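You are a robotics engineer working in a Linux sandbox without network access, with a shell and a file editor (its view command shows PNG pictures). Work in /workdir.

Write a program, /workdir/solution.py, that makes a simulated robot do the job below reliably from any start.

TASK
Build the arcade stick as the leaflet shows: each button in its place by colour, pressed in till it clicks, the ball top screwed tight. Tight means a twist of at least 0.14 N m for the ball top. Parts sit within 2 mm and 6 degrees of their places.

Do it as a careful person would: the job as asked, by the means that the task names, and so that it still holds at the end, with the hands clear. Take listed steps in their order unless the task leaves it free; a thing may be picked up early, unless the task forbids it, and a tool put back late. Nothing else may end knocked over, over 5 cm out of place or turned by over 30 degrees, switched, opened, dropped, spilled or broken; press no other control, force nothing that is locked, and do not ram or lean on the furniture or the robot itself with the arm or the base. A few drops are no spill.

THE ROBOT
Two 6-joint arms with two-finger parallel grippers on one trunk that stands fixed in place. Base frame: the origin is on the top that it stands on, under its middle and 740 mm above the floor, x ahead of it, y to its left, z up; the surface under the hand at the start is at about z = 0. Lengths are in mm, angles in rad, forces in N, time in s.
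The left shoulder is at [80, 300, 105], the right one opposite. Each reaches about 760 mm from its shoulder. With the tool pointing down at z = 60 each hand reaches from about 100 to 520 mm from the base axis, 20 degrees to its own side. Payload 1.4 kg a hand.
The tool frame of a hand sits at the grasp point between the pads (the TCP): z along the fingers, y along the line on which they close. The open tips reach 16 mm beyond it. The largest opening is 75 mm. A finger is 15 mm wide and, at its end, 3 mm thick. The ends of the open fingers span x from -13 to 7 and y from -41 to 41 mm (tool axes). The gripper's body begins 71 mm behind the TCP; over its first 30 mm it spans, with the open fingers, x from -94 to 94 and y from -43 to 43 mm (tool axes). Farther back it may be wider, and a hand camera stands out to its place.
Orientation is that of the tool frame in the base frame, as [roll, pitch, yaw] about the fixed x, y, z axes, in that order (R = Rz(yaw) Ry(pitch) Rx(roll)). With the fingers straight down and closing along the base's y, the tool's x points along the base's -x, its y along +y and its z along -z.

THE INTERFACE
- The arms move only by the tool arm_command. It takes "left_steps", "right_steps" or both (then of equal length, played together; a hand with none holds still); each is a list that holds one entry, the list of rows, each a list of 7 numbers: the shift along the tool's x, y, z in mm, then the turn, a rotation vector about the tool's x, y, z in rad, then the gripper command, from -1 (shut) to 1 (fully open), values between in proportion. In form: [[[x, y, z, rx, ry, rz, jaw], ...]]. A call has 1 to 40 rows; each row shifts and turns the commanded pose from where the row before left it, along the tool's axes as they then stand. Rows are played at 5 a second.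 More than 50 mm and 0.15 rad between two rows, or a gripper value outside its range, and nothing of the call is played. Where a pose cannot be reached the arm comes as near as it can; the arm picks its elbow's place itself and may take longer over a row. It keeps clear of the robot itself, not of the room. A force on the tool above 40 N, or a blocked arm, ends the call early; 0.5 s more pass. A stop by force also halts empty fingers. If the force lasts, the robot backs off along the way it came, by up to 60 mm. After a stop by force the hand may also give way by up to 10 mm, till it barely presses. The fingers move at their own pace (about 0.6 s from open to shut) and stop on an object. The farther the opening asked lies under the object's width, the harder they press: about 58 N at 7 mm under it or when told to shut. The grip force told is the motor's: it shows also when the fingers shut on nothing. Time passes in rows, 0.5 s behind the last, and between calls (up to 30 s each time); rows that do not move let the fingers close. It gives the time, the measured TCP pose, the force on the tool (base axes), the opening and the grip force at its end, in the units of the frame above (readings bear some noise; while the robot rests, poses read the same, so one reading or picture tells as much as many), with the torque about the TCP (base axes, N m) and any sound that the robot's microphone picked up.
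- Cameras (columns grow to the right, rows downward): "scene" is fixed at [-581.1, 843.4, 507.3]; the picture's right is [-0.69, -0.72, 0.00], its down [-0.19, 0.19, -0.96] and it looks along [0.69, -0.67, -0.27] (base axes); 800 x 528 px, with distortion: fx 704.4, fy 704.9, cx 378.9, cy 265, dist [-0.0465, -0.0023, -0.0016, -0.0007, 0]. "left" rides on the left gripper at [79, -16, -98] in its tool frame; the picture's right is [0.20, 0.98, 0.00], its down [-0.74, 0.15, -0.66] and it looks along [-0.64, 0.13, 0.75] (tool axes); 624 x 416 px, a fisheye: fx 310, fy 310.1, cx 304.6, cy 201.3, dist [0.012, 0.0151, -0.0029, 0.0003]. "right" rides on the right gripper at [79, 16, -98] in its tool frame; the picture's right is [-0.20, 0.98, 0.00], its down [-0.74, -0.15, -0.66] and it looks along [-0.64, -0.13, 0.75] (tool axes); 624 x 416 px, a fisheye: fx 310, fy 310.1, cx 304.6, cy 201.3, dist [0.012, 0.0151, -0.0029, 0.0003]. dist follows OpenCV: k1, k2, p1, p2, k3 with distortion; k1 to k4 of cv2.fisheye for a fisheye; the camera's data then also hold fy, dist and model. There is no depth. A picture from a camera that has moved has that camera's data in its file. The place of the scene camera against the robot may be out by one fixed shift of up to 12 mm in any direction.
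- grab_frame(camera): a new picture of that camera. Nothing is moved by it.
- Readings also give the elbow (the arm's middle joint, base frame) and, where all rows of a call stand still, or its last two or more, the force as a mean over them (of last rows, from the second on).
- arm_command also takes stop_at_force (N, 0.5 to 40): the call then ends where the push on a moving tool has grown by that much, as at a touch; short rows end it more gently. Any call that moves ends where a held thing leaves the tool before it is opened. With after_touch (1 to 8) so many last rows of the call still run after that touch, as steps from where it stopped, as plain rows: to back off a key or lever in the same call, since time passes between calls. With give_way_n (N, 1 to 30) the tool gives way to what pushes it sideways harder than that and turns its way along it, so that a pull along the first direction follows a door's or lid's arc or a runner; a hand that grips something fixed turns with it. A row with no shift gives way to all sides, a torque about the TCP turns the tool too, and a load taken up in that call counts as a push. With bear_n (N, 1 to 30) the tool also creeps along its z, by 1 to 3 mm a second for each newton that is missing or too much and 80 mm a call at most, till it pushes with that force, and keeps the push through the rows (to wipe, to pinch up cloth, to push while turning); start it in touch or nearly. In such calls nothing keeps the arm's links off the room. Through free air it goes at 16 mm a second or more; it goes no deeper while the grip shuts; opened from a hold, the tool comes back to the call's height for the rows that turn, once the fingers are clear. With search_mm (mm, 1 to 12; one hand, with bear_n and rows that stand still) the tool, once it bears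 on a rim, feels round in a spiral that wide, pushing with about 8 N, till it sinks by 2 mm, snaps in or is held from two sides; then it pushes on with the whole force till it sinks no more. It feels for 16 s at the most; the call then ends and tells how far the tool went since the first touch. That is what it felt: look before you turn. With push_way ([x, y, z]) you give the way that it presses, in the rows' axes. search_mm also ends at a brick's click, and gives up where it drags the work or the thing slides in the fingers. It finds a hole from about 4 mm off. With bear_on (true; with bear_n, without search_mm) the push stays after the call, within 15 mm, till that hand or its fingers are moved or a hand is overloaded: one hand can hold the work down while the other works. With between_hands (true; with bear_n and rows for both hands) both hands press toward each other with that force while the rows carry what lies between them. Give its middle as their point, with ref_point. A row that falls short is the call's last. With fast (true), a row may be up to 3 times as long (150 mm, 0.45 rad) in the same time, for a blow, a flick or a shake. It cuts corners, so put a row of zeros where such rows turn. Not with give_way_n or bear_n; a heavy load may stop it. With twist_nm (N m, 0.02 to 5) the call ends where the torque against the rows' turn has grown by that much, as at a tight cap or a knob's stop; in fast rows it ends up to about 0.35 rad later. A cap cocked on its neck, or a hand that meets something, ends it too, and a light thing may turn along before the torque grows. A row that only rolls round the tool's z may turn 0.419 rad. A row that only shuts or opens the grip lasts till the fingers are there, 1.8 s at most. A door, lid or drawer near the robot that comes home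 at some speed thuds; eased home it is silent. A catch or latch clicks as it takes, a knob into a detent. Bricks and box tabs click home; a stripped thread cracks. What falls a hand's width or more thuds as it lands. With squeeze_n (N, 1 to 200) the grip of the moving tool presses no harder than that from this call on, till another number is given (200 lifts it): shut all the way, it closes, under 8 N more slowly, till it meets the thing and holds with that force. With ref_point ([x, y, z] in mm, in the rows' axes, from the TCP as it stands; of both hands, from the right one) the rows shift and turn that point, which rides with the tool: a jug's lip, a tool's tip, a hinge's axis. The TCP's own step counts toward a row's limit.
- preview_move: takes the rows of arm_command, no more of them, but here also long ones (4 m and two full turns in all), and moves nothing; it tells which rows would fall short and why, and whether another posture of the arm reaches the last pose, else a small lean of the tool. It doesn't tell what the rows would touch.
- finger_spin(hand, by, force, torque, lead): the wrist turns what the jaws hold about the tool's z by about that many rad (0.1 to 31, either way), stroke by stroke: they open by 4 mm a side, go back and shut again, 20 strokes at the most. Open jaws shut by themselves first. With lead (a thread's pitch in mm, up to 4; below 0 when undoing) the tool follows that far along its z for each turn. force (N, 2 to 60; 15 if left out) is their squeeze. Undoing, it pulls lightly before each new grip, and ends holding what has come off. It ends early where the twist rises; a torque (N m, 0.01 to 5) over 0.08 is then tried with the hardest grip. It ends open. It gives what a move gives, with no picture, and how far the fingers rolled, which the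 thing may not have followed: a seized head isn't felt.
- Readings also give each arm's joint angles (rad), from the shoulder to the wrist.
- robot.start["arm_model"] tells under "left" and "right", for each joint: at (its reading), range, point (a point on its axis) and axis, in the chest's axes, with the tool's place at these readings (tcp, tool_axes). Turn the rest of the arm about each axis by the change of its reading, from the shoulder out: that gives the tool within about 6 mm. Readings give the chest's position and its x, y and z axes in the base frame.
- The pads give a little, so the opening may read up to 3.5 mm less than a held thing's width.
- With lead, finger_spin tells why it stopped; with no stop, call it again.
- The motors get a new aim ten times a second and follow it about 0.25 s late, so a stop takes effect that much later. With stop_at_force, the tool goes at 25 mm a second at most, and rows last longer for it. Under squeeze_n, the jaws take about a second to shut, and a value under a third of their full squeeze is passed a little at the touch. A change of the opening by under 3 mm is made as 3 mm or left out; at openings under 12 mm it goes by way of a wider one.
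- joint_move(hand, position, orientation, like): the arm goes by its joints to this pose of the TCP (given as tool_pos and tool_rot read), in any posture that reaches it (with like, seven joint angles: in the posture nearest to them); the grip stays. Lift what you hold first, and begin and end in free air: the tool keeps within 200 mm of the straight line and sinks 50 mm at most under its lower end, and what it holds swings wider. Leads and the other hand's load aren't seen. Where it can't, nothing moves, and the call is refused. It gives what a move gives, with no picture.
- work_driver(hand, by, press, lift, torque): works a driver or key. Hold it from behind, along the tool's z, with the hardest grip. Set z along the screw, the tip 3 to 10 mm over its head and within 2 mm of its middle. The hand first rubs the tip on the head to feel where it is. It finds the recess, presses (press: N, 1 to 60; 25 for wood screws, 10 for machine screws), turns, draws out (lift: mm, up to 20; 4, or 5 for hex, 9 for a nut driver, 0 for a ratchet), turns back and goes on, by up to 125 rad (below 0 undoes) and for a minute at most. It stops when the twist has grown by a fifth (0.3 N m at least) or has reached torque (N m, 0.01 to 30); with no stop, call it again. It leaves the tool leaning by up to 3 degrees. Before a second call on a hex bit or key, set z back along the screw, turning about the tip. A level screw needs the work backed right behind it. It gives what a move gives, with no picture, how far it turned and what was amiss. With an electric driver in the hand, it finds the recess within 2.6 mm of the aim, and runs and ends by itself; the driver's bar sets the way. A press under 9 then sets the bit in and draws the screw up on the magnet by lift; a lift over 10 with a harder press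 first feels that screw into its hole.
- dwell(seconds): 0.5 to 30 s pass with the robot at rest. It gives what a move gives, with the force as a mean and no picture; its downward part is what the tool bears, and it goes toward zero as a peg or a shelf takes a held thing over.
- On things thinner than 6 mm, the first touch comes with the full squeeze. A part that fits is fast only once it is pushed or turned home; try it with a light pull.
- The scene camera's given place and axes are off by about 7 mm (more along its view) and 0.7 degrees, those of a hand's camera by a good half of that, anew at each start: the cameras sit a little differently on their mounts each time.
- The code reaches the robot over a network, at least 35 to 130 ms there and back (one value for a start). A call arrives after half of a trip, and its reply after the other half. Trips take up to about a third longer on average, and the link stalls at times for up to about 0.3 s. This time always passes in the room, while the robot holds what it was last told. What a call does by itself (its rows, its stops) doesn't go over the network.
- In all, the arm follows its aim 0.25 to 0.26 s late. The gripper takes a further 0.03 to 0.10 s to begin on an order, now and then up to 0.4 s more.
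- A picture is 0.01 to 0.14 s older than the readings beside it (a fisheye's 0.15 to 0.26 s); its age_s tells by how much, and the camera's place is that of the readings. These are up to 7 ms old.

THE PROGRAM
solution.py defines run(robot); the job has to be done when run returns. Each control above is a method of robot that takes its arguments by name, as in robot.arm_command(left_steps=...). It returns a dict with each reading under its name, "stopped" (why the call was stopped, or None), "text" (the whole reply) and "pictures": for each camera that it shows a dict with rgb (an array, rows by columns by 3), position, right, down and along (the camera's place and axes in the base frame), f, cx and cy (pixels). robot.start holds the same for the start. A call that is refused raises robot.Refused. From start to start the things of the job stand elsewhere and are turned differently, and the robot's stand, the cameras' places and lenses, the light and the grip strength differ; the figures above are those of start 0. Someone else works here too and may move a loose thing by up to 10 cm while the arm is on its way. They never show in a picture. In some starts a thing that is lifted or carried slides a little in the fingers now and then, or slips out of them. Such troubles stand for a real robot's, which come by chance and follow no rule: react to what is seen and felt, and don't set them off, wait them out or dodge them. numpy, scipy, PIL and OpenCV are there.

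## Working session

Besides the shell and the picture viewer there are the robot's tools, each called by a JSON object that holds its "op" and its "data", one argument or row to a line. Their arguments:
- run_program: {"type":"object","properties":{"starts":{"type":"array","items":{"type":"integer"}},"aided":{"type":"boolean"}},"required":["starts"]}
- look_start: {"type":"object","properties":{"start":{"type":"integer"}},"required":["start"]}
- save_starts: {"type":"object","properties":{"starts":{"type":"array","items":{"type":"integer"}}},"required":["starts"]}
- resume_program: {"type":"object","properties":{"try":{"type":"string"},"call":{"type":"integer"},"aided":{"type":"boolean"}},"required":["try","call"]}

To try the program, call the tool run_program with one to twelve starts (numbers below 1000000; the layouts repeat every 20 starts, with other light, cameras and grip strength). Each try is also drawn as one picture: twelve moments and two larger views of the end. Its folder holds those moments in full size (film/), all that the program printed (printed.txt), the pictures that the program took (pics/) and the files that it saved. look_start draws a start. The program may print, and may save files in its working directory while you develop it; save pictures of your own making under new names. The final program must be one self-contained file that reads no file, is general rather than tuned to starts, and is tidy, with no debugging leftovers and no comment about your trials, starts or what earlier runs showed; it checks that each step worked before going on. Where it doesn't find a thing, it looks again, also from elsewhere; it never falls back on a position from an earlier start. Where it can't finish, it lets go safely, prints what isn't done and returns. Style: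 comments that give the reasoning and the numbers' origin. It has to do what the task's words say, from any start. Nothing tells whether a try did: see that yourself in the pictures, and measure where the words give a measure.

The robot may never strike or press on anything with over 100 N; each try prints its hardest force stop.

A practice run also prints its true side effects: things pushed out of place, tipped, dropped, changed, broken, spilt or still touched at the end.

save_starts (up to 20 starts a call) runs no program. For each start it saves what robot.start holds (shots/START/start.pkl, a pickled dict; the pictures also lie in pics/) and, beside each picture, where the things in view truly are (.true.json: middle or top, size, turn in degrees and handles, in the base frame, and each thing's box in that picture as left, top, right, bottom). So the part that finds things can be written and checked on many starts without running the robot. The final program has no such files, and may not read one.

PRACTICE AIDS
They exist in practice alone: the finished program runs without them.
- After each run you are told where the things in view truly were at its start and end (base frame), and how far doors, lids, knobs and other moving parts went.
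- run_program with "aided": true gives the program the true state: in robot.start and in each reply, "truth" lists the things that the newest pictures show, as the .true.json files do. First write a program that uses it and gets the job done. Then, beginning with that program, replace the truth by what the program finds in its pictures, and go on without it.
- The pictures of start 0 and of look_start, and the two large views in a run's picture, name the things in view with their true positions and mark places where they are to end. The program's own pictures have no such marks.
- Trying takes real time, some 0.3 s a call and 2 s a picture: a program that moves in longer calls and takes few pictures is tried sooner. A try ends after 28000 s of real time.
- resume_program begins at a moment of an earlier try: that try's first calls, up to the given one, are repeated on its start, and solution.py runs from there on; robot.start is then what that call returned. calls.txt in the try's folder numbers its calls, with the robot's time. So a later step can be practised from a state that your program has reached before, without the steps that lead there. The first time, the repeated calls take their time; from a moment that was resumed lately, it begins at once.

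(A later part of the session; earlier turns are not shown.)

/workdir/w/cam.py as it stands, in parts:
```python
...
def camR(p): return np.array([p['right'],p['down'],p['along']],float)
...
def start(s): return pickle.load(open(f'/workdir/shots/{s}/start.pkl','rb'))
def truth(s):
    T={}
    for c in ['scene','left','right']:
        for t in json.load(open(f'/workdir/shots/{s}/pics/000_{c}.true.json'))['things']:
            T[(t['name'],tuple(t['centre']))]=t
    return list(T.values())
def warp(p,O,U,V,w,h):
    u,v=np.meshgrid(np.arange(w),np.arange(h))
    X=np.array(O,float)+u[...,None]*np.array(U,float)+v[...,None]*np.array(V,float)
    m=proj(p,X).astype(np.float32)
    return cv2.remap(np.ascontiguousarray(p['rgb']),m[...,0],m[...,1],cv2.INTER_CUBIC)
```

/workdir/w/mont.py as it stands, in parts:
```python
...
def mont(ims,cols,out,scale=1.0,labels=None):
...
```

View /workdir/w/a.png

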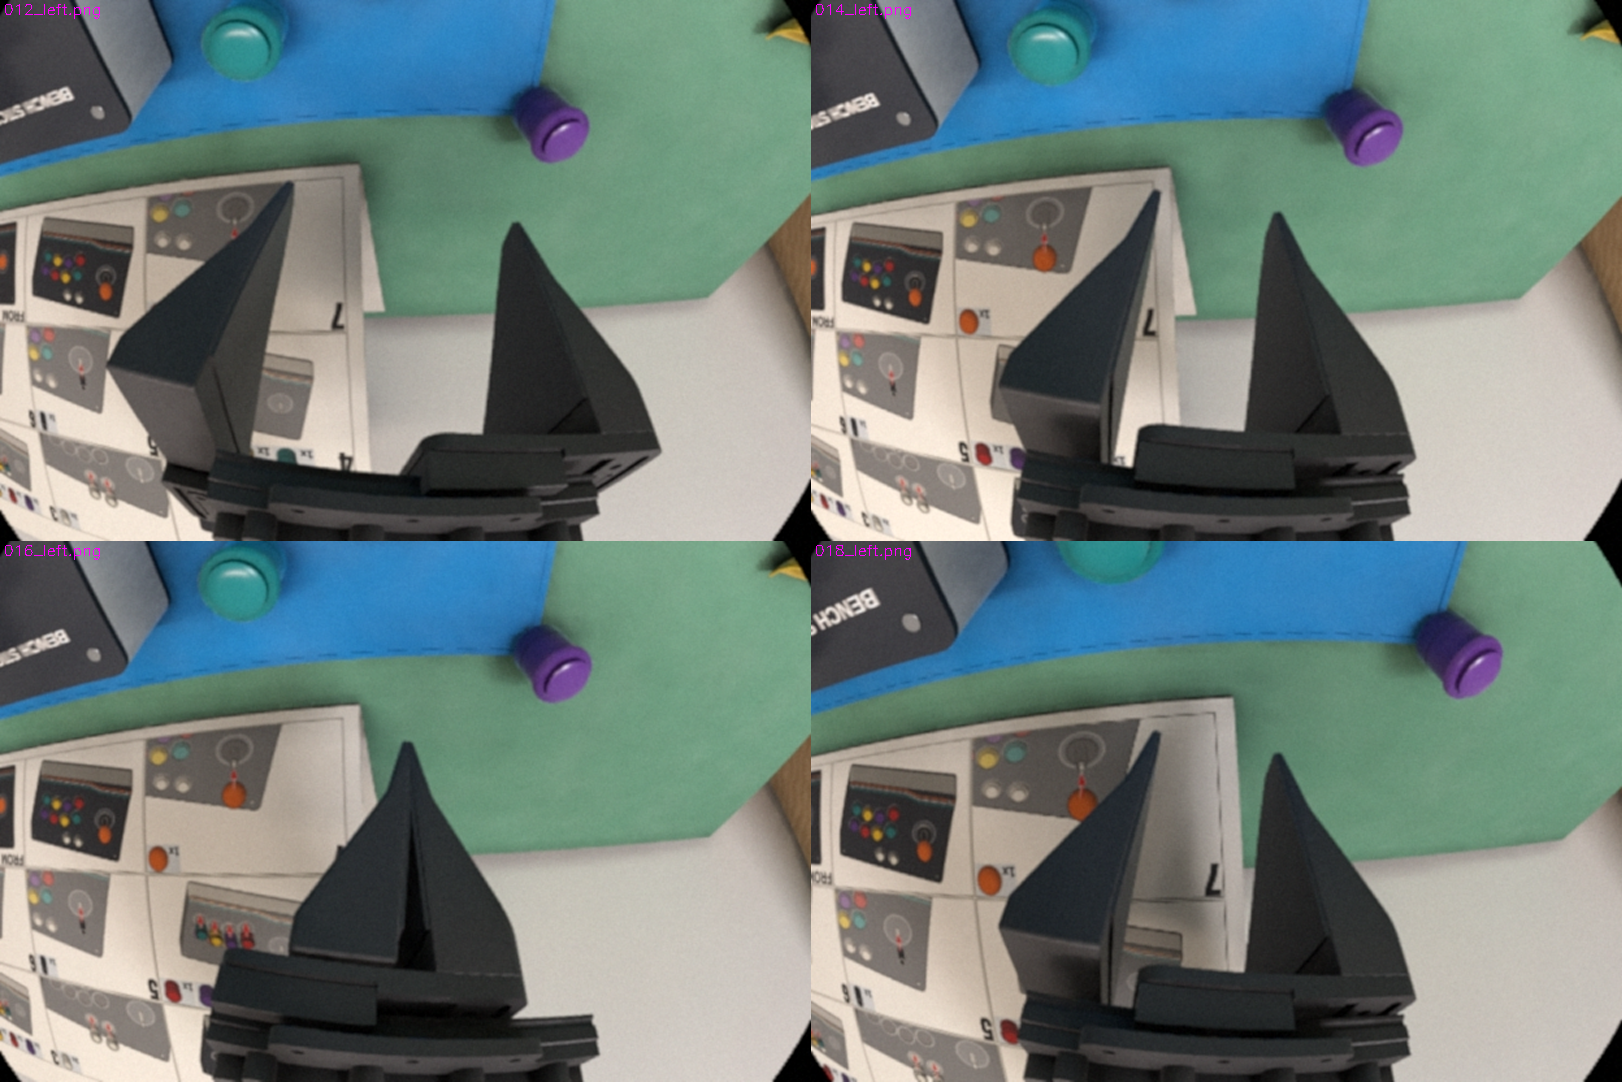

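View /workdir/w/b.png

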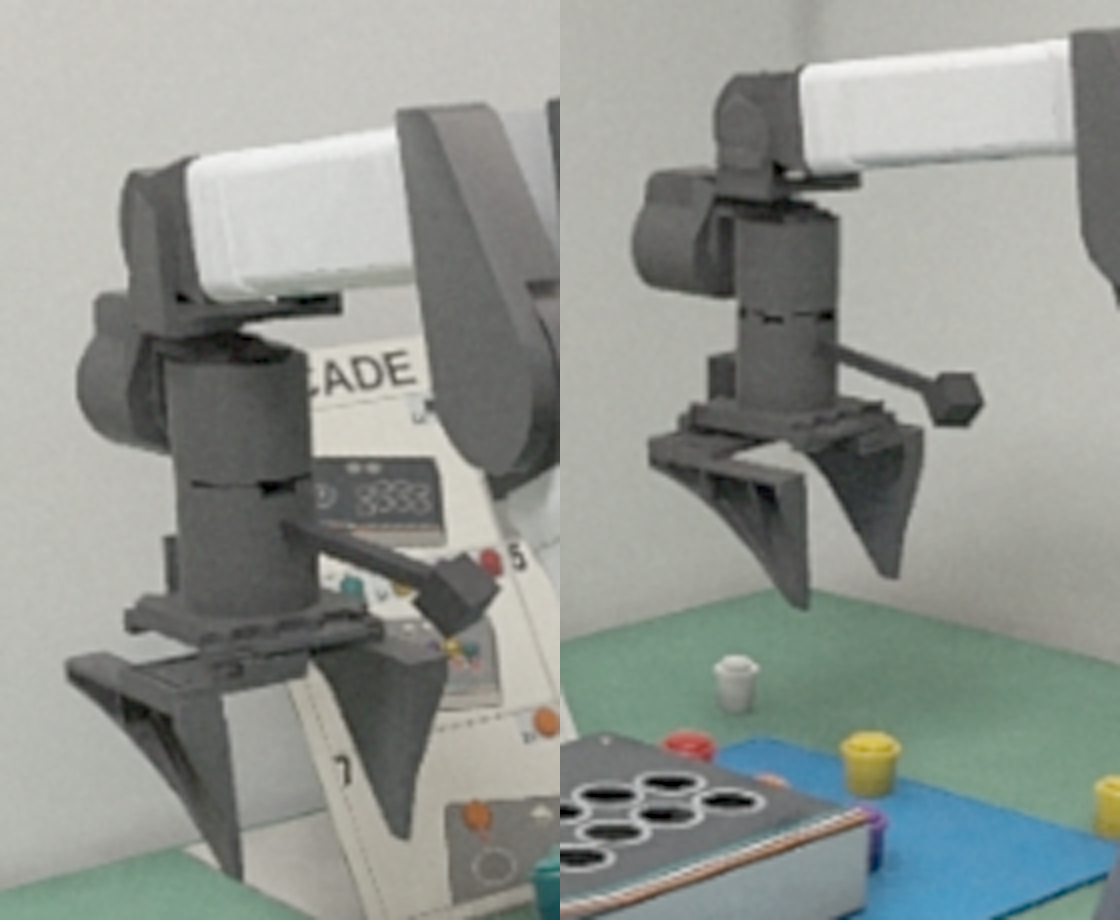

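```bash
cd /workdir && cat > w/kin.py <<'EOF'
import numpy as np
from scipy.spatial.transform import Rotation as Rot
import cv2
def rot(v): return cv2.Rodrigues(np.asarray(v,float))[0]
def rvec(R): return Rot.from_matrix(R).as_rotvec()
IDX=[0,1,3,4,5,6]
class Kin:
    def __init__(s,start,h):
        m=start['arm_model'][h]; c=np.array([0,0,105.])
        s.at=np.array(m['at'])[IDX]; s.rng=np.array(m['range'])[IDX]
        s.pt=np.array(m['point'])[IDX]+c; s.ax=np.array(m['axis'])[IDX]; s.ax/=np.linalg.norm(s.ax,axis=1)[:,None]
        s.tcp=np.array(m['tcp'])+c; s.R=Rot.from_matrix(np.array(m['tool_axes']).T).as_matrix()
    def fk(s,q,jac=False):
        R=np.eye(3);t=np.zeros(3);A=[];P=[]
        for i in range(6):
            A.append(R@s.ax[i]);P.append(R@s.pt[i]+t)
            Ri=rot(s.ax[i]*(q[i]-s.at[i])); t=t+R@(s.pt[i]-Ri@s.pt[i]); R=R@Ri
        p=R@s.tcp+t
        if jac:
            A=np.array(A);P=np.array(P)
            return p,R@s.R,np.vstack([np.cross(A,p-P).T,A.T]),A,P
        return p,R@s.R
    def ik(s,p,R,q0=None):
        q=s.at.copy() if q0 is None else np.array(q0,float)
        for it in range(40):
            a,A,J,_,_=s.fk(q,True)
            e=np.r_[p-a,rvec(R@A.T)*200]; J=J.copy(); J[3:]*=200
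            if np.linalg.norm(e)<0.05: return q,float(np.min(np.minimum(q-s.rng[:,0],s.rng[:,1]-q)))
            d=np.linalg.solve(J.T@J+np.eye(6)*10,J.T@e); q=q+d*min(1,0.5/np.abs(d).max())
        return q,-9
def down(yaw=0,pitch=0,roll=0):
    return rot([0,0,yaw])@rot([0,pitch,0])@rot([roll,0,0])@np.diag([-1.,1,-1])
def pose(r,h):
    return np.array(r[h+'_tool_pos'],float), Rot.from_euler('xyz',r[h+'_tool_rot']).as_matrix()
def joints(r,h): return np.array(r[h+'_joint angles'])[IDX]
EOF
python3 -c "
import sys; sys.path.insert(0,'w')
from cam import *; from kin import *
np.set_printoptions(precision=2,suppress=True,linewidth=160)
st=start(1); log=pickle.load(open('runs/003_start1/log.pkl','rb'))
for h in ('left','right'):
    K=Kin(st,h)
    for r in log[::4]:
        if 'time' in r:
            p,R=pose(r,h); a,A=K.fk(joints(r,h)); print(h,p,a-p,np.degrees(rvec(A@R.T)))
K=Kin(st,'left')
for yaw in (0,1.57):
  print('yaw',yaw)
  for x in range(100,680,40):
    zs=[z for z in range(0,300,5) if K.ik(np.array([x,300,z]),down(yaw))[1]>0.0]
    zs2=[z for z in range(0,400,5) if K.ik(np.array([x,300,z]),rot([0,-0.3,0])@down(yaw))[1]>0.0]
    zs3=[z for z in range(0,400,5) if K.ik(np.array([x,300,z]),rot([0,0.1,0])@down(yaw))[1]>0.0]
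    print(x-60, (zs[0],zs[-1]) if zs else None, (zs2[0],zs2[-1]) if zs2 else None,(zs3[0],zs3[-1]) if zs3 else None)
for s in range(0,20,4):
  st=start(s)
  for h in ('left','right'):
    p,R=pose(st,h); c=st['pictures'][h]; print(h,R.T@(c['position']-p), (camR(c)@R).ravel().round(3),c['cx'],c['cy'],c['fy'],c['dist']*100)
"

```

```text
left [398.7 297.2 154.4] [-0.06 -0.13 -0.52] [-0.02  0.03 -0.09]
left [398.8 297.2 154.5] [ 0.22 -0.13 -0.21] [-0.02  0.03 -0.09]
left [291.4 434.9 120.2] [0.21 0.04 0.29] [ 0.11 -0.01  0.03]
left [291.3 434.8 120.1] [0.31 0.14 0.39] [ 0.13 -0.06 -0.08]
left [291.2 434.8 120.1] [0.41 0.14 0.39] [ 0.13 -0.06 -0.08]
right [ 398.4 -297.9  131.1] [ 0.05  0.06 -0.13] [ 0.02  0.02 -0.02]
right [ 398.4 -297.9  131.1] [ 0.05  0.06 -0.13] [ 0.02  0.02 -0.02]
right [ 398.5 -297.8  131.1] [-0.05 -0.04 -0.13] [ 0.02  0.02 -0.02]
right [ 397.5 -278.   153.6] [-0.39  0.09 -0.11] [-0.03  0.    0.02]
right [ 517.5 -135.1  111.5] [ 0.11 -0.47  0.05] [ 0.07 -0.03 -0.04]
yaw 0
40 (0, 105) (0, 110) (0, 100)
80 (0, 135) (0, 165) (0, 130)
120 (0, 155) (0, 200) (0, 145)
160 (0, 170) (0, 220) (0, 155)
200 (0, 175) (0, 235) (0, 160)
240 (0, 175) (0, 245) (0, 155)
280 (0, 170) (0, 245) (0, 145)
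320 (0, 160) (0, 240) (0, 130)
360 (0, 140) (0, 230) (0, 105)
400 (0, 110) (0, 210) (0, 70)
440 (0, 65) (0, 185) (0, 10)
480 None (0, 140) None
520 None (0, 70) None
560 None None None
600 None None None
yaw 1.57
40 (0, 75) (0, 50) (0, 75)
80 (0, 110) (0, 120) (0, 105)
120 (0, 140) (0, 175) (0, 125)
160 (0, 160) (0, 210) (0, 140)
200 (0, 170) (0, 235) (0, 150)
240 (0, 175) (0, 250) (0, 155)
280 (0, 175) (0, 255) (0, 150)
320 (0, 170) (0, 260) (0, 145)
360 (0, 160) (0, 255) (0, 125)
400 (0, 140) (0, 240) (0, 105)
440 (0, 110) (0, 225) (0, 70)
480 (0, 65) (0, 195) (0, 10)
520 None (0, 155) None
560 None (0, 85) None
600 None None None
left [ 78.86 -15.06 -98.21] [ 0.2   0.98 -0.   -0.74  0.15 -0.66 -0.64  0.14  0.76] 304.6 201.3 310.1 [ 1.2   1.51 -0.29  0.03]
right [ 79.5   16.3  -97.93] [-0.2   0.98  0.   -0.74 -0.15 -0.66 -0.64 -0.13  0.76] 304.6 201.3 310.1 [ 1.2   1.51 -0.29  0.03]
left [ 77.66 -16.07 -98.02] [ 0.2   0.98  0.   -0.74  0.15 -0.65 -0.64  0.13  0.76] 304.6 201.3 310.1 [ 1.2   1.51 -0.29  0.03]
right [ 78.41  17.   -97.66] [-0.2   0.98  0.   -0.74 -0.15 -0.66 -0.64 -0.14  0.76] 304.6 201.3 310.1 [ 1.2   1.51 -0.29  0.03]
left [ 79.18 -15.21 -98.44] [ 0.2   0.98 -0.   -0.74  0.15 -0.66 -0.64  0.13  0.76] 304.6 201.3 310.1 [ 1.2   1.51 -0.29  0.03]
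right [ 79.91  16.32 -97.9 ] [-0.2   0.98  0.   -0.74 -0.15 -0.66 -0.64 -0.14  0.75] 304.6 201.3 310.1 [ 1.2   1.51 -0.29  0.03]
left [ 79.4  -16.8  -98.07] [ 0.2   0.98  0.   -0.74  0.15 -0.66 -0.64  0.13  0.76] 304.6 201.3 310.1 [ 1.2   1.51 -0.29  0.03]
right [ 78.66  15.19 -98.  ] [-0.2   0.98  0.   -0.74 -0.15 -0.66 -0.64 -0.13  0.75] 304.6 201.3 310.1 [ 1.2   1.51 -0.29  0.03]
left [ 77.19 -15.12 -98.16] [ 0.2   0.98  0.   -0.74  0.15 -0.66 -0.64  0.13  0.75] 304.6 201.3 310.1 [ 1.2   1.51 -0.29  0.03]
right [ 78.6   17.71 -97.89] [-0.2   0.98 -0.   -0.74 -0.15 -0.66 -0.64 -0.13  0.75] 304.6 201.3 310.1 [ 1.2   1.51 -0.29  0.03]
```

```bash
cd /workdir && cat > w/exp.py <<'EOF'
import numpy as np, pickle, time
from kin import *
np.set_printoptions(precision=2,suppress=True,linewidth=160)
BASE={'left':np.array([60,300.]),'right':np.array([60,-300.])}
def radial(h,p,pitch=0,dyaw=0):
    d=np.array(p[:2])-BASE[h]
    return down(np.arctan2(d[1],d[0])+dyaw,-pitch)
def rows(p0,R0,p1,R1,jaw,step=30,ang=0.12):
    rv=rvec(R0.T@R1)
    n=int(max(1,np.ceil(np.linalg.norm(p1-p0)/step),np.ceil(np.linalg.norm(rv)/ang)))
    out=[];R=R0
    for i in range(n):
        out.append([*(R.T@((p1-p0)/n)),*(rv/n),jaw]); R=R@rot(rv/n)
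    return [[float(x) for x in r] for r in out]
class E:
    def __init__(s,robot):
        s.robot=robot; s.r=robot.start; s.log=[]
        s.cmd={h:pose(s.r,h) for h in BASE}; s.jaw={h:1 for h in BASE}
        s.K={h:Kin(pickle.load(open('/workdir/shots/1/start.pkl','rb')),h) for h in BASE}
    def go(s,h,p,R=None,jaw=None,step=30,hold=0,say=True,**kw):
        p=np.array(p,float)
        if R is None: R=s.cmd[h][1]
        if jaw is not None: s.jaw[h]=jaw
        q,m=s.K[h].ik(p,R)
        if m<0.01: print('unreachable',h,p,q); return None
        s.r=r=s.robot.arm_command(**{h+'_steps':[rows(*s.cmd[h],p,R,s.jaw[h],step)+[[0]*6+[s.jaw[h]]]*hold]},**kw)
        s.cmd[h]=(p,R)
        a,Q=pose(r,h)
        extra=[l for l in r['text'].split('\n') if not l.startswith(('left_','right_','time','chest','head','left joints','right joints'))]
        if say: print(h,'cmd',p,'err',np.round(a-p,1),np.round(np.degrees(rvec(Q@R.T)),2),'dq',np.round(1000*(joints(r,h)-q)),'F',r[h+'_wrist_force'],'w',r[h+'_gripper_width'],'t',r['time'],extra or '')
        return r
    def pic(s,c,tag=None):
        r=s.robot.grab_frame(camera=c)
        s.log.append(dict(cam=c,pic=r['pictures'][c],r={k:v for k,v in s.r.items() if k!='pictures'},truth=r.get('truth'),tag=tag))
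        return r
    def save(s): pickle.dump(s.log,open('log.pkl','wb'))
EOF
cat > solution.py <<'EOF'
import sys; sys.path.insert(0,'/workdir/w')
from exp import *
def run(robot):
    e=E(robot)
    c=np.array([t for t in robot.start['truth'] if t['name']=='arcade stick case'][0]['centre'])*[1,1,0]
    rng=np.random.default_rng(1)
    for h,sg in (('left',1),('right',-1)):
        p=[250,sg*280,150]; e.go(h,p,radial(h,p,0,-sg*0.6)); e.pic(h)
        n=0
        while n<22:
            p=c+[rng.uniform(-130,50),rng.uniform(-120,120)+sg*20-20,rng.uniform(115,170)]
            R=radial(h,p,rng.choice([0,0.2,0.35,0.5]),rng.uniform(-0.9,0.9))
            if e.K[h].ik(p,R)[1]<0.04: continue
            e.go(h,p,R,jaw=rng.choice([1,0,-1])if n%3==0 else 1,hold=2); e.pic(h); n+=1
        p=c+[0,-40,95]; e.go(h,p+[0,0,40],radial(h,p,0.35),jaw=1); e.go(h,p); e.pic(h)
        for ax in range(3):
            for k in [1]*5+[-1]*7:
                p[ax]+=k*1.0; e.go(h,p); e.pic(h,'step')
        p=[250,sg*300,150]; e.go(h,e.cmd[h][0]+[0,0,40]); e.go(h,p,radial(h,p))
    e.save()
EOF
```

```text
(no output)
```

{"op": "run_program", "data": {
  "starts": [1,4,13],
  "aided": true
}}

```text
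start 1: the program ran to its end; ended at 178 s after 246 calls; force stops 0; side effects: none; picture: runs/004_start1/film.png
truly, at the start (base frame, mm): shaft sleeve middle [386.0, 276.0, 17.0], turned -178.0 degrees; dust washer middle [245.0, 206.0, 12.0], turned -90.0 degrees; teal button middle [430.0, 176.0, 20.0], turned -90.0 degrees; yellow button middle [390.0, -298.0, 20.0], turned 45.0 degrees; red button middle [276.0, 310.0, 19.0], turned 74.0 degrees; purple button middle [305.0, -204.0, 20.0], turned -90.0 degrees; red button middle [483.0, -193.0, 20.0], turned -102.0 degrees; purple button middle [484.0, 312.0, 19.0], turned -74.0 degrees; yellow button middle [289.0, -273.0, 20.0], turned -135.0 degrees; teal button middle [363.0, 185.0, 20.0], turned 14.0 degrees; small white button middle [403.0, 240.0, 20.0], turned -20.0 degrees; small white button middle [530.0, -286.0, 16.0], turned 120.0 degrees; ball top middle [370.0, -204.0, 21.0], turned -90.0 degrees; microfibre cloth middle [335.0, 462.0, 15.0], its own corners [[419.0, 430.0, 9.0], [357.0, 485.0, 1.0], [215.0, 510.0, 1.0], [357.0, 359.0, 1.0]], 26% lying open; arcade stick case middle [350.0, -14.0, 48.0], turned -90.0 degrees; arcade kit mat middle [350.0, -14.0, 7.0], turned -90.0 degrees
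truly, at the end (base frame, mm): shaft sleeve middle [386.0, 276.0, 17.0], turned -178.0 degrees; dust washer middle [245.0, 206.0, 12.0], turned -90.0 degrees; teal button middle [430.0, 176.0, 20.0], turned -90.0 degrees; yellow button middle [390.0, -298.0, 20.0], turned 45.0 degrees; red button middle [276.0, 310.0, 19.0], turned 74.0 degrees; purple button middle [305.0, -204.0, 20.0], turned -90.0 degrees; red button middle [483.0, -193.0, 20.0], turned -102.0 degrees; purple button middle [484.0, 312.0, 19.0], turned -74.0 degrees; yellow button middle [289.0, -273.0, 20.0], turned -135.0 degrees; teal button middle [363.0, 185.0, 20.0], turned 14.0 degrees; small white button middle [403.0, 240.0, 20.0], turned -20.0 degrees; small white button middle [530.0, -286.0, 16.0], turned 120.0 degrees; ball top middle [370.0, -204.0, 21.0], turned -90.0 degrees; microfibre cloth middle [335.0, 462.0, 15.0], its own corners [[419.0, 430.0, 9.0], [357.0, 485.0, 1.0], [215.0, 510.0, 1.0], [357.0, 359.0, 1.0]], 26% lying open; arcade stick case middle [350.0, -14.0, 48.0], turned -90.0 degrees; arcade kit mat middle [350.0, -14.0, 7.0], turned -90.0 degrees
95.] err [ 1.5  0.7 -0.4] [-0.18  0.08 -0.08] dq [  1.   9. -10.   4.   3.  -0.] F [0.6, 1.4, 0.5] w 74.5 t 161.9 
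right cmd [348. -53.  95.] err [ 1.4  0.9 -0.1] [-0.18  0.08 -0.14] dq [  1.   9. -11.   4.   3.   2.] F [1.3, 1.7, 1.2] w 74.5 t 162.7 
right cmd [348. -54.  95.] err [ 0.   0.7 -0.8] [-0.29  0.21 -0.14] dq [ 3.  7. -6.  5.  4.  4.] F [1.2, 2.1, -0.1] w 74.5 t 163.5 
right cmd [348. -55.  95.] err [-0.5  0.3 -1.3] [-0.29  0.21 -0.25] dq [ 2.  5. -4.  5.  5.  6.] F [0.6, 1.0, 1.0] w 74.5 t 164.3 
right cmd [348. -56.  95.] err [-0.1  0.8 -1.3] [-0.29  0.21 -0.37] dq [ 2.  8. -7.  5.  5.  8.] F [1.0, 1.1, 0.7] w 74.5 t 165.1 
right cmd [348. -56.  96.] err [-0.1  1.  -1.2] [-0.21  0.12 -0.25] dq [ 2.  7. -3.  1.  5.  8.] F [-0.2, 0.2, -1.1] w 74.5 t 165.9 
right cmd [348. -56.  97.] err [ 0.1  1.1 -1.9] [-0.18  0.08 -0.25] dq [ 2.  7.  0. -2.  5.  8.] F [-0.7, 0.2, -1.2] w 74.5 t 166.7 
right cmd [348. -56.  98.] err [ 0.4  0.4 -1.5] [-0.14  0.03 -0.31] dq [ 2.  4. -0. -3.  5.  6.] F [-0.3, 0.9, -1.2] w 74.5 t 167.5 
right cmd [348. -56.  99.] err [ 0.8  0.9 -1.1] [-0.1  -0.01 -0.31] dq [ 2.  6. -2. -3.  5.  8.] F [0.3, -1.4, -1.5] w 74.5 t 168.3 
right cmd [348. -56. 100.] err [ 1.2  0.3 -1.5] [-0.1  -0.01 -0.43] dq [ 0.  6. -1. -4.  5.  6.] F [-1.0, -0.3, -1.3] w 74.5 t 169.1 
right cmd [348. -56.  99.] err [ 0.7  0.6 -0.8] [-0.1  -0.01 -0.31] dq [ 2.  4. -4. -0.  5.  6.] F [0.8, 0.5, 0.5] w 74.5 t 169.9 
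right cmd [348. -56.  98.] err [ 0.9  0.  -0.4] [-0.14  0.03 -0.43] dq [ 0.  6. -5.  4.  5.  6.] F [0.6, -0.5, 0.5] w 74.5 t 170.7 
right cmd [348. -56.  97.] err [-0.2 -0.9 -0.7] [-0.29  0.21 -0.43] dq [ 0.  3. -4.  6.  5.  6.] F [0.3, 2.2, 0.3] w 74.5 t 171.5 
right cmd [348. -56.  96.] err [ 0.3 -0.4  0.1] [-0.21  0.12 -0.43] dq [ 0.  5. -7.  6.  5.  6.] F [0.5, 1.5, 1.0] w 74.5 t 172.3 
right cmd [348. -56.  95.] err [-0.3  0.1  0.2] [-0.21  0.12 -0.31] dq [ 2.  3. -5.  6.  5.  6.] F [1.0, 1.0, 0.3] w 74.5 t 173.1 
right cmd [348. -56.  94.] err [-0.3  0.1  1.1] [-0.21  0.12 -0.31] dq [ 2.  2. -8. 10.  5.  6.] F [-0.3, 0.6, 0.4] w 74.5 t 173.9 
right cmd [348. -56.  93.] err [-0.8 -0.5  0.5] [-0.36  0.29 -0.31] dq [ 2.  2. -5.  9.  5.  6.] F [0.5, 0.1, 0.3] w 74.5 t 174.7 
right cmd [348. -56. 133.] err [ 0.8  1.2 -0.2] [-0.1  -0.01 -0.25] dq [ 2.  6. -5.  1.  3.  6.] F [-0.4, -1.7, -0.5] w 74.5 t 175.7 
right cmd [ 250. -300.  150.] err [ 2.2  0.6 -0.1] [-0.04 -0.29 -0.44] dq [ 2.  3. -3. -5.  0.  9.] F [1.2, 0.0, -0.7] w 74.5 t 178.0

start 4: the program ran to its end; ended at 177 s after 246 calls; force stops 0; side effects: none; picture: runs/004_start4/film.png
truly, at the start (base frame, mm): shaft sleeve middle [416.0, 415.0, 13.0], turned -123.0 degrees; dust washer middle [195.0, 306.0, 12.0], turned -90.0 degrees; teal button middle [437.0, 256.0, 20.0], turned 62.0 degrees; yellow button middle [321.0, -302.0, 16.0], turned 136.0 degrees; red button middle [248.0, 321.0, 20.0], turned -4.0 degrees; purple button middle [255.0, -104.0, 20.0], turned -90.0 degrees; red button middle [385.0, -104.0, 20.0], turned -90.0 degrees; purple button middle [432.0, 330.0, 20.0], turned 153.0 degrees; yellow button middle [185.0, -145.0, 20.0], turned 50.0 degrees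; teal button middle [315.0, 276.0, 20.0], turned -90.0 degrees; small white button middle [332.0, 324.0, 20.0], turned 178.0 degrees; small white button middle [414.0, -291.0, 16.0], turned -141.0 degrees; ball top middle [320.0, -104.0, 21.0], turned -90.0 degrees; arcade stick case middle [300.0, 86.0, 48.0], turned -90.0 degrees; arcade stick leaflet middle [581.0, 117.0, 133.0], turned -91.0 degrees; arcade kit mat middle [300.0, 86.0, 7.0], turned -90.0 degrees
truly, at the end (base frame, mm): dust washer middle [195.0, 306.0, 12.0], turned -90.0 degrees; teal button middle [437.0, 256.0, 20.0], turned 62.0 degrees; yellow button middle [321.0, -302.0, 16.0], turned 136.0 degrees; red button middle [248.0, 321.0, 20.0], turned -4.0 degrees; purple button middle [255.0, -104.0, 20.0], turned -90.0 degrees; red button middle [385.0, -104.0, 20.0], turned -90.0 degrees; purple button middle [432.0, 330.0, 20.0], turned 153.0 degrees; yellow button middle [185.0, -145.0, 20.0], turned 50.0 degrees; teal button middle [315.0, 276.0, 20.0], turned -90.0 degrees; small white button middle [414.0, -291.0, 16.0], turned -141.0 degrees; ball top middle [320.0, -104.0, 21.0], turned -90.0 degrees; arcade stick case middle [300.0, 86.0, 48.0], turned -90.0 degrees; arcade kit mat middle [300.0, 86.0, 7.0], turned -90.0 degrees; microfibre cloth middle [285.0, 562.0, 15.0], its own corners [[369.0, 530.0, 9.0], [307.0, 585.0, 1.0], [165.0, 610.0, 1.0], [307.0, 459.0, 1.0]], 26% lying open; arcade stick leaflet middle [581.0, 117.0, 133.0], turned -91.0 degrees
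.  95.] err [ 0.5 -1.5 -2. ] [-0.45 -0.05 -0.1 ] dq [-1.  3.  4. -1.  5. -1.] F [0.2, 1.5, 0.8] w 74.9 t 160.1 
right cmd [298.  47.  95.] err [ 0.4 -1.5 -2.1] [-0.45 -0.05 -0.15] dq [-1.  2.  4.  1.  5. -2.] F [1.8, 2.5, 1.2] w 74.9 t 160.9 
right cmd [298.  46.  95.] err [-0.1 -1.4 -2.3] [-0.45 -0.05 -0.15] dq [1. 2. 6. 0. 6. 1.] F [0.5, 1.8, 0.2] w 74.9 t 161.7 
right cmd [298.  45.  95.] err [ 0.1 -0.9 -2.5] [-0.55  0.01 -0.15] dq [ 0.  6.  2. -0.  6.  3.] F [1.1, 2.1, 1.0] w 74.9 t 162.5 
right cmd [298.  44.  95.] err [ 0.  -1.6 -2.7] [-0.45 -0.05 -0.27] dq [-0.  2.  6. -2.  7.  2.] F [1.1, 2.3, 0.1] w 74.9 t 163.5 
right cmd [298.  44.  96.] err [ 0.  -1.1 -3.3] [-0.45 -0.05 -0.27] dq [ 2.  2.  8. -6.  7.  4.] F [0.0, 0.6, -1.3] w 74.9 t 164.3 
right cmd [298.  44.  97.] err [ 0.1 -1.2 -3. ] [-0.28 -0.1  -0.25] dq [  2.  -2.  12. -10.   7.   2.] F [0.3, 0.2, -0.1] w 74.9 t 165.1 
right cmd [298.  44.  98.] err [ 0.3 -0.9 -3. ] [-0.28 -0.1  -0.25] dq [  2.  -2.  13. -11.   7.   2.] F [0.0, 0.2, -0.7] w 74.9 t 166.0 
right cmd [298.  44.  99.] err [ 0.5 -0.3 -2.1] [-0.12 -0.28 -0.27] dq [ -0.   1.   7. -10.   7.   2.] F [-0.7, -0.7, -1.3] w 74.9 t 166.8 
right cmd [298.  44. 100.] err [ 1.  -0.1 -1.7] [-0.12 -0.28 -0.27] dq [-0.  1.  6. -9.  7.  2.] F [-1.1, -1.1, -0.2] w 74.9 t 167.6 
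right cmd [298.  44.  99.] err [ 0.6 -0.1 -0.9] [-0.12 -0.28 -0.27] dq [ 2.  1.  4. -6.  7.  2.] F [1.3, 0.9, 0.4] w 74.9 t 168.4 
right cmd [298.  44.  98.] err [ 0.3 -0.4 -0.4] [-0.22 -0.21 -0.27] dq [ 2.  0.  2. -2.  7.  2.] F [0.3, -0.4, 0.7] w 74.9 t 169.2 
right cmd [298.  44.  97.] err [ 0.1 -1.  -0.4] [-0.31 -0.15 -0.27] dq [2. 0. 2. 2. 7. 2.] F [0.7, 1.0, 1.4] w 74.9 t 170.0 
right cmd [298.  44.  96.] err [ 0.5 -0.9 -0.4] [-0.31 -0.15 -0.27] dq [2. 0. 0. 2. 7. 2.] F [-1.3, -0.4, -0.1] w 74.9 t 170.9 
right cmd [298.  44.  95.] err [ 0.1 -1.7 -0.6] [-0.41 -0.08 -0.27] dq [-0. -0.  3.  3.  7.  2.] F [1.6, 1.8, 0.5] w 74.9 t 171.7 
right cmd [298.  44.  94.] err [ 0.3 -1.9 -1. ] [-0.36 -0.12 -0.38] dq [-0. -0.  5. -0.  7.  2.] F [0.5, 1.9, 0.5] w 74.9 t 172.5 
right cmd [298.  44.  93.] err [ 0.3 -1.3 -0.9] [-0.31 -0.15 -0.27] dq [-0. -0.  4.  1.  7.  2.] F [-0.5, 1.2, -0.1] w 74.9 t 173.3 
right cmd [298.  44. 133.] err [ 0.9 -0.7 -1.7] [ 0.02 -0.38 -0.27] dq [ -0.  -5.  16. -14.   7.   2.] F [-1.7, -2.6, -1.8] w 74.9 t 174.3 
right cmd [ 250. -300.  150.] err [-0.4 -0.3  0.8] [-0.21 -0.29 -0.44] dq [ 0. -6.  2.  0.  3.  7.] F [-0.9, -0.1, -1.0] w 74.9 t 177.3

start 13: the program ran to its end; ended at 178 s after 246 calls; force stops 0; side effects: none; picture: runs/004_start13/film.png
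truly, at the start (base frame, mm): shaft sleeve middle [324.0, 203.0, 17.0], turned 26.0 degrees; dust washer middle [245.0, 256.0, 12.0], turned -90.0 degrees; teal button middle [430.0, 226.0, 20.0], turned -90.0 degrees; yellow button middle [370.0, -219.0, 20.0], turned -90.0 degrees; red button middle [261.0, 331.0, 20.0], turned 11.0 degrees; purple button middle [305.0, -154.0, 20.0], turned -90.0 degrees; red button middle [435.0, -154.0, 20.0], turned -90.0 degrees; purple button middle [468.0, 304.0, 20.0], turned -100.0 degrees; yellow button middle [249.0, -248.0, 20.0], turned -90.0 degrees; teal button middle [365.0, 226.0, 20.0], turned -90.0 degrees; small white button middle [370.0, 320.0, 20.0], turned -17.0 degrees; small white button middle [421.0, -248.0, 20.0], turned 87.0 degrees; ball top middle [370.0, -154.0, 21.0], turned -90.0 degrees; microfibre cloth middle [335.0, 512.0, 15.0], its own corners [[419.0, 480.0, 9.0], [357.0, 535.0, 1.0], [215.0, 560.0, 1.0], [357.0, 409.0, 1.0]], 26% lying open; arcade stick case middle [350.0, 36.0, 48.0], turned -90.0 degrees; arcade kit mat middle [350.0, 36.0, 7.0], turned -90.0 degrees
truly, at the end (base frame, mm): shaft sleeve middle [324.0, 203.0, 17.0], turned 26.0 degrees; dust washer middle [245.0, 256.0, 12.0], turned -90.0 degrees; teal button middle [430.0, 226.0, 20.0], turned -90.0 degrees; yellow button middle [370.0, -219.0, 20.0], turned -90.0 degrees; red button middle [261.0, 331.0, 20.0], turned 11.0 degrees; purple button middle [305.0, -154.0, 20.0], turned -90.0 degrees; red button middle [435.0, -154.0, 20.0], turned -90.0 degrees; purple button middle [468.0, 304.0, 20.0], turned -100.0 degrees; yellow button middle [249.0, -248.0, 20.0], turned -90.0 degrees; teal button middle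 [365.0, 226.0, 20.0], turned -90.0 degrees; small white button middle [421.0, -248.0, 20.0], turned 87.0 degrees; ball top middle [370.0, -154.0, 21.0], turned -90.0 degrees; microfibre cloth middle [335.0, 512.0, 15.0], its own corners [[419.0, 480.0, 9.0], [357.0, 535.0, 1.0], [215.0, 560.0, 1.0], [357.0, 409.0, 1.0]], 26% lying open; arcade stick case middle [350.0, 36.0, 48.0], turned -90.0 degrees; arcade kit mat middle [350.0, 36.0, 7.0], turned -90.0 degrees
95.] err [-1.5  0.  -1.1] [0.05 0.38 0.22] dq [ 0. -0.  5. -0. -6. -2.] F [-0.9, -0.2, 0.0] w 74.8 t 161.1 
right cmd [348.  -3.  95.] err [-1.7  0.2 -1.3] [0.01 0.42 0.11] dq [ 2.  2.  5.  1. -6.  0.] F [1.7, 1.9, -0.4] w 74.8 t 161.9 
right cmd [348.  -4.  95.] err [-1.4  0.5 -1.5] [-0.03  0.46 -0.01] dq [-0.  2.  1.  2. -5.  2.] F [1.1, 2.2, 0.9] w 74.8 t 162.7 
right cmd [348.  -5.  95.] err [-1.6 -0.1 -1.8] [-0.03  0.46 -0.07] dq [ 1.  1.  4.  1. -4.  3.] F [2.1, 2.1, 0.4] w 74.8 t 163.5 
right cmd [348.  -6.  95.] err [-2.3  0.1 -2. ] [-0.03  0.46 -0.07] dq [ 2.  1.  7. -2. -4.  5.] F [1.4, 2.0, 0.8] w 74.8 t 164.3 
right cmd [348.  -6.  96.] err [-1.3  0.6 -2.6] [ 0.09  0.34 -0.06] dq [ 2.  1.  9. -6. -4.  5.] F [-0.5, -0.5, -1.0] w 74.8 t 165.1 
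right cmd [348.  -6.  97.] err [-1.2  0.2 -2.8] [ 0.17  0.25 -0.06] dq [  0.  -0.  10. -10.  -4.   5.] F [-0.5, -0.1, -1.4] w 74.8 t 165.9 
right cmd [348.  -6.  98.] err [-1.   0.5 -2.4] [ 0.17  0.25 -0.18] dq [  0.  -0.  11. -10.  -4.   3.] F [-0.5, 0.5, -0.8] w 74.8 t 166.7 
right cmd [348.  -6.  99.] err [-0.4  0.8 -2.7] [ 0.25  0.17 -0.18] dq [  0.  -0.  11. -11.  -4.   3.] F [-0.4, -0.4, -0.7] w 74.8 t 167.5 
right cmd [348.  -6. 100.] err [-0.8  0.9 -1.6] [ 0.25  0.17 -0.12] dq [ 0.  0.  8. -9. -4.  3.] F [1.2, 1.0, -0.6] w 74.8 t 168.4 
right cmd [348.  -6.  99.] err [-1.4  0.6 -1.7] [ 0.17  0.25 -0.06] dq [ 2. -0.  8. -5. -4.  3.] F [0.8, 2.2, 0.4] w 74.8 t 169.2 
right cmd [348.  -6.  98.] err [-1.4 -0.2 -1.2] [-0.03  0.38 -0.08] dq [ 0. -0.  5. -2. -4.  3.] F [1.3, 1.6, 0.4] w 74.8 t 170.0 
right cmd [348.  -6.  97.] err [-1.9 -0.2 -1.1] [-0.03  0.38 -0.08] dq [ 2. -0.  5. -1. -4.  3.] F [1.1, 0.9, 0.8] w 74.8 t 170.8 
right cmd [348.  -6.  96.] err [-1.2 -0.2 -0.3] [ 0.05  0.3  -0.08] dq [ 0. -1.  2.  1. -4.  3.] F [1.6, 1.1, 1.1] w 74.8 t 171.6 
right cmd [348.  -6.  95.] err [-1.6  0.  -0.4] [ 0.05  0.3  -0.08] dq [ 0. -1.  3.  2. -4.  3.] F [0.4, 1.3, 0.6] w 74.8 t 172.4 
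right cmd [348.  -6.  94.] err [-1.9  0.5 -0.8] [0.05 0.3  0.03] dq [ 2. -1.  4.  1. -4.  3.] F [0.7, 0.9, 1.3] w 74.8 t 173.2 
right cmd [348.  -6.  93.] err [-1.6  0.2  0.1] [-0.03  0.38 -0.14] dq [ 0. -1.  1.  5. -4.  3.] F [-1.2, -0.5, 0.0] w 74.8 t 174.0 
right cmd [348.  -6. 133.] err [-1.1  1.  -1. ] [ 0.29  0.13 -0.01] dq [ 2. -2.  8. -9. -4.  2.] F [-2.3, -0.5, -0.7] w 74.8 t 175.0 
right cmd [ 250. -300.  150.] err [ 1.6  0.  -0.3] [ 0.09 -0.11  0.09] dq [ 0.  5. -3. -4. -2. -2.] F [0.3, -1.2, 1.1] w 74.8 t 177.8
```

```bash
cd /workdir; ls runs
```

```text
002_start1
003_start1
004_start1
004_start13
004_start4
```

```bash
cd /workdir && python3 -c "
import sys; sys.path.insert(0,'w')
from cam import *; from mont import *
L=pickle.load(open('runs/004_start1/log.pkl','rb'))
ids=[0,1,3,8,23,60,62,65,83]
mont([L[i]['pic']['rgb'][:,:,::-1] for i in ids],3,'w/a.png',1,ids)
"
```

```text
(no output)
```

View /workdir/w/a.png

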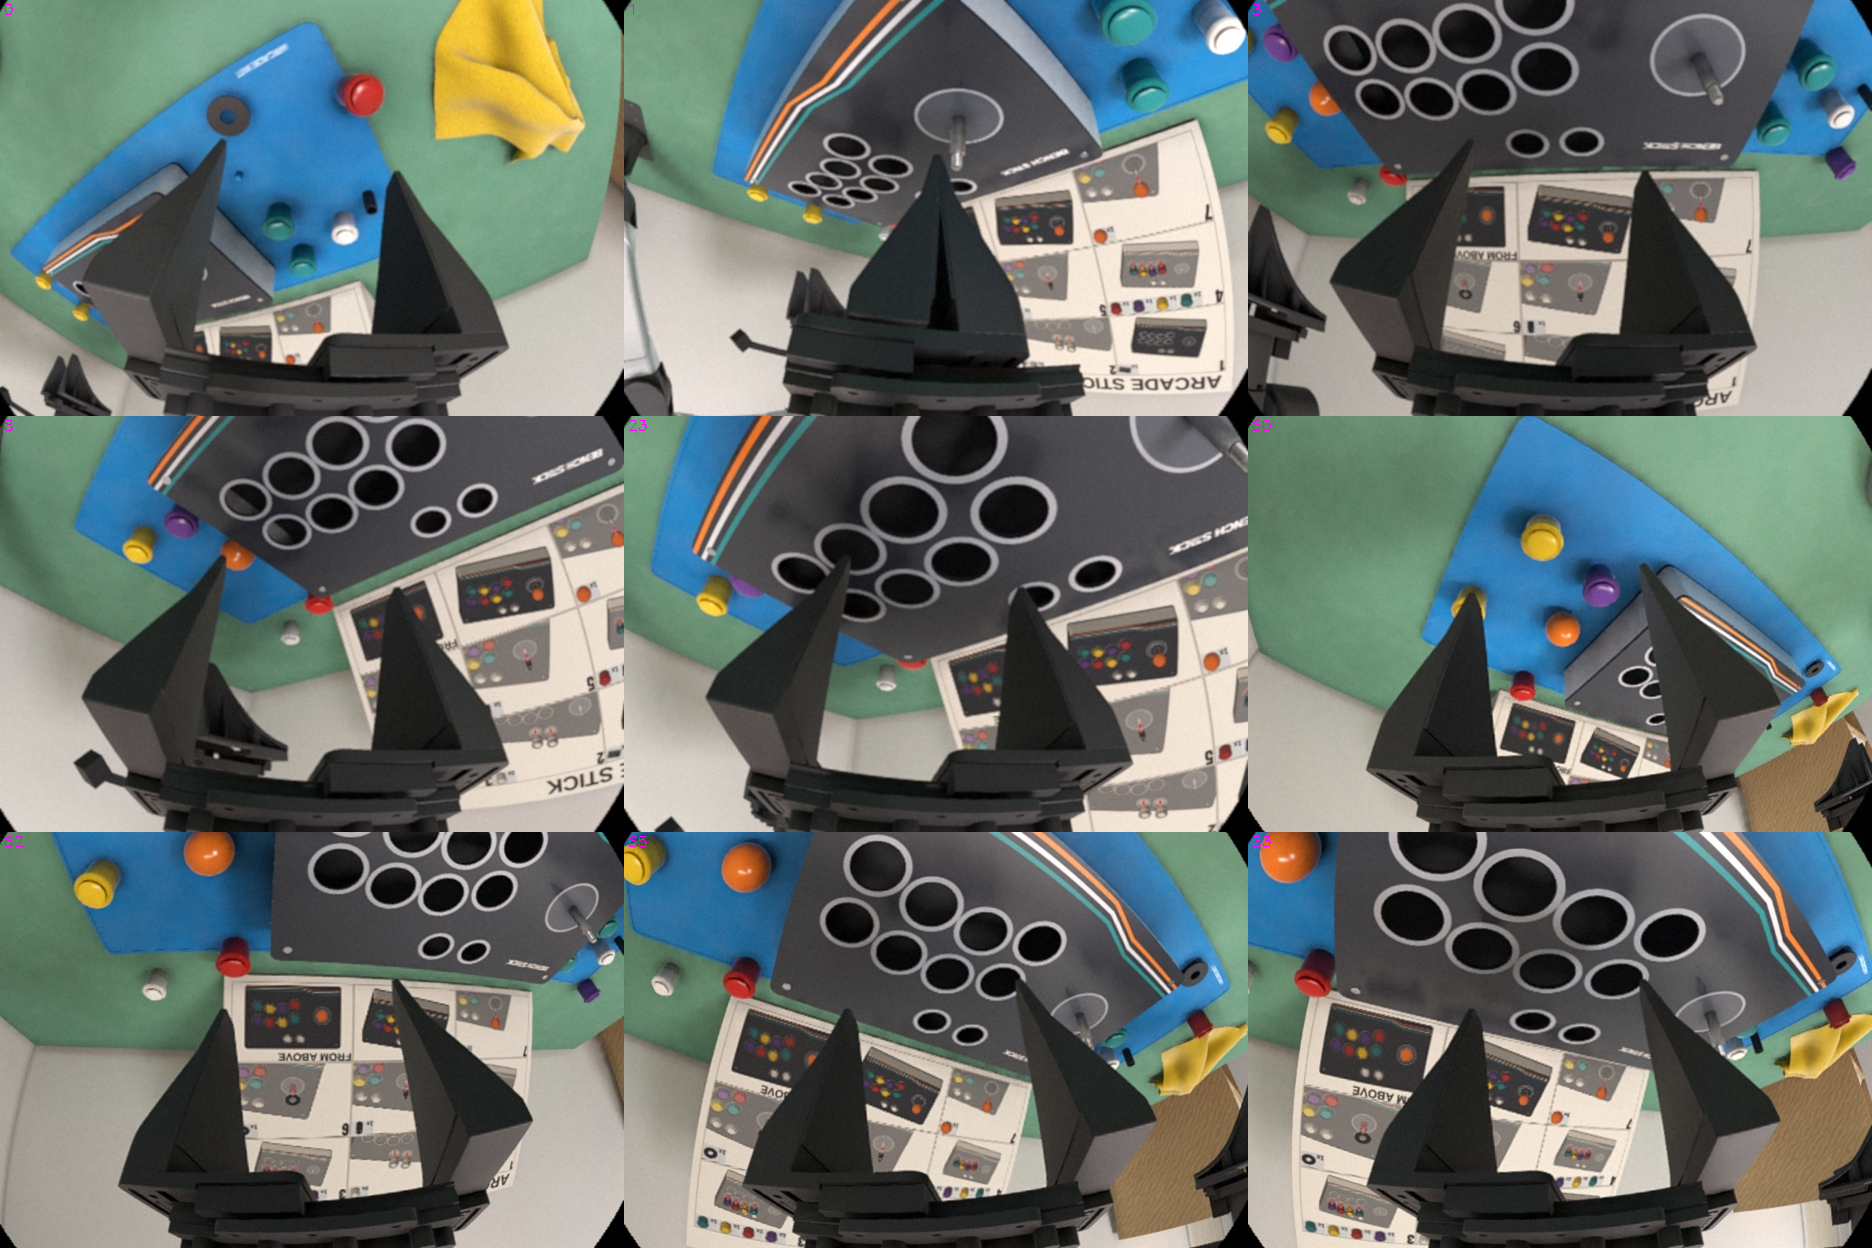

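```bash
cd /workdir && python3 -c "
import sys; sys.path.insert(0,'w')
from cam import *; from mont import *
acc=[]
ref=None
for s in [13,2,5,7,9,11,12,15,17,18]:
    d=start(s); p=d['pictures']['scene']
    c=[t for t in truth(s) if t['name']=='arcade stick case'][0]['centre']
    im=warp(p,[c[0]+125,c[1]+175,56],[0,-0.25,0],[-0.25,0,0],1400,1000).astype(np.float32)
    g=im.mean(2)
    if ref is None: ref=g; acc.append(im); continue
    sh,_=cv2.phaseCorrelate(ref[200:800,200:1200],g[200:800,200:1200])
    M=np.array([[1,0,sh[0]],[0,1,sh[1]],[0,0,1]],np.float32)
    mask=np.zeros(g.shape,np.uint8); mask[150:850,150:1250]=1
    cc,M=cv2.findTransformECC(ref,g,M,cv2.MOTION_HOMOGRAPHY,(3,40,1e-5),mask,9)
    print(s,cc,np.array(sh)/4)
    if cc>0.8: acc.append(cv2.warpPerspective(im,M,(1400,1000),flags=cv2.INTER_LINEAR|cv2.WARP_INVERSE_MAP))
cv2.imwrite('w/a.png',np.mean(acc,0)[:,:,::-1])
"
```

```text
2 0.9811115918881343 [-0.13813109 -8.00486825]Traceback (most recent call last):
  File "<string>", line 15, in <module>
    cc,M=cv2.findTransformECC(ref,g,M,cv2.MOTION_HOMOGRAPHY,(3,40,1e-5),mask,9)
         ~~~~~~~~~~~~~~~~~~~~^^^^^^^^^^^^^^^^^^^^^^^^^^^^^^^^^^^^^^^^^^^^^^^^^^
cv2.error: OpenCV(4.12.0) /io/opencv/modules/video/src/ecc.cpp:589: error: (-7:Iterations do not converge) The algorithm stopped before its convergence. The correlation is going to be minimized. Images may be uncorrelated or non-overlapped in function 'findTransformECC'
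```

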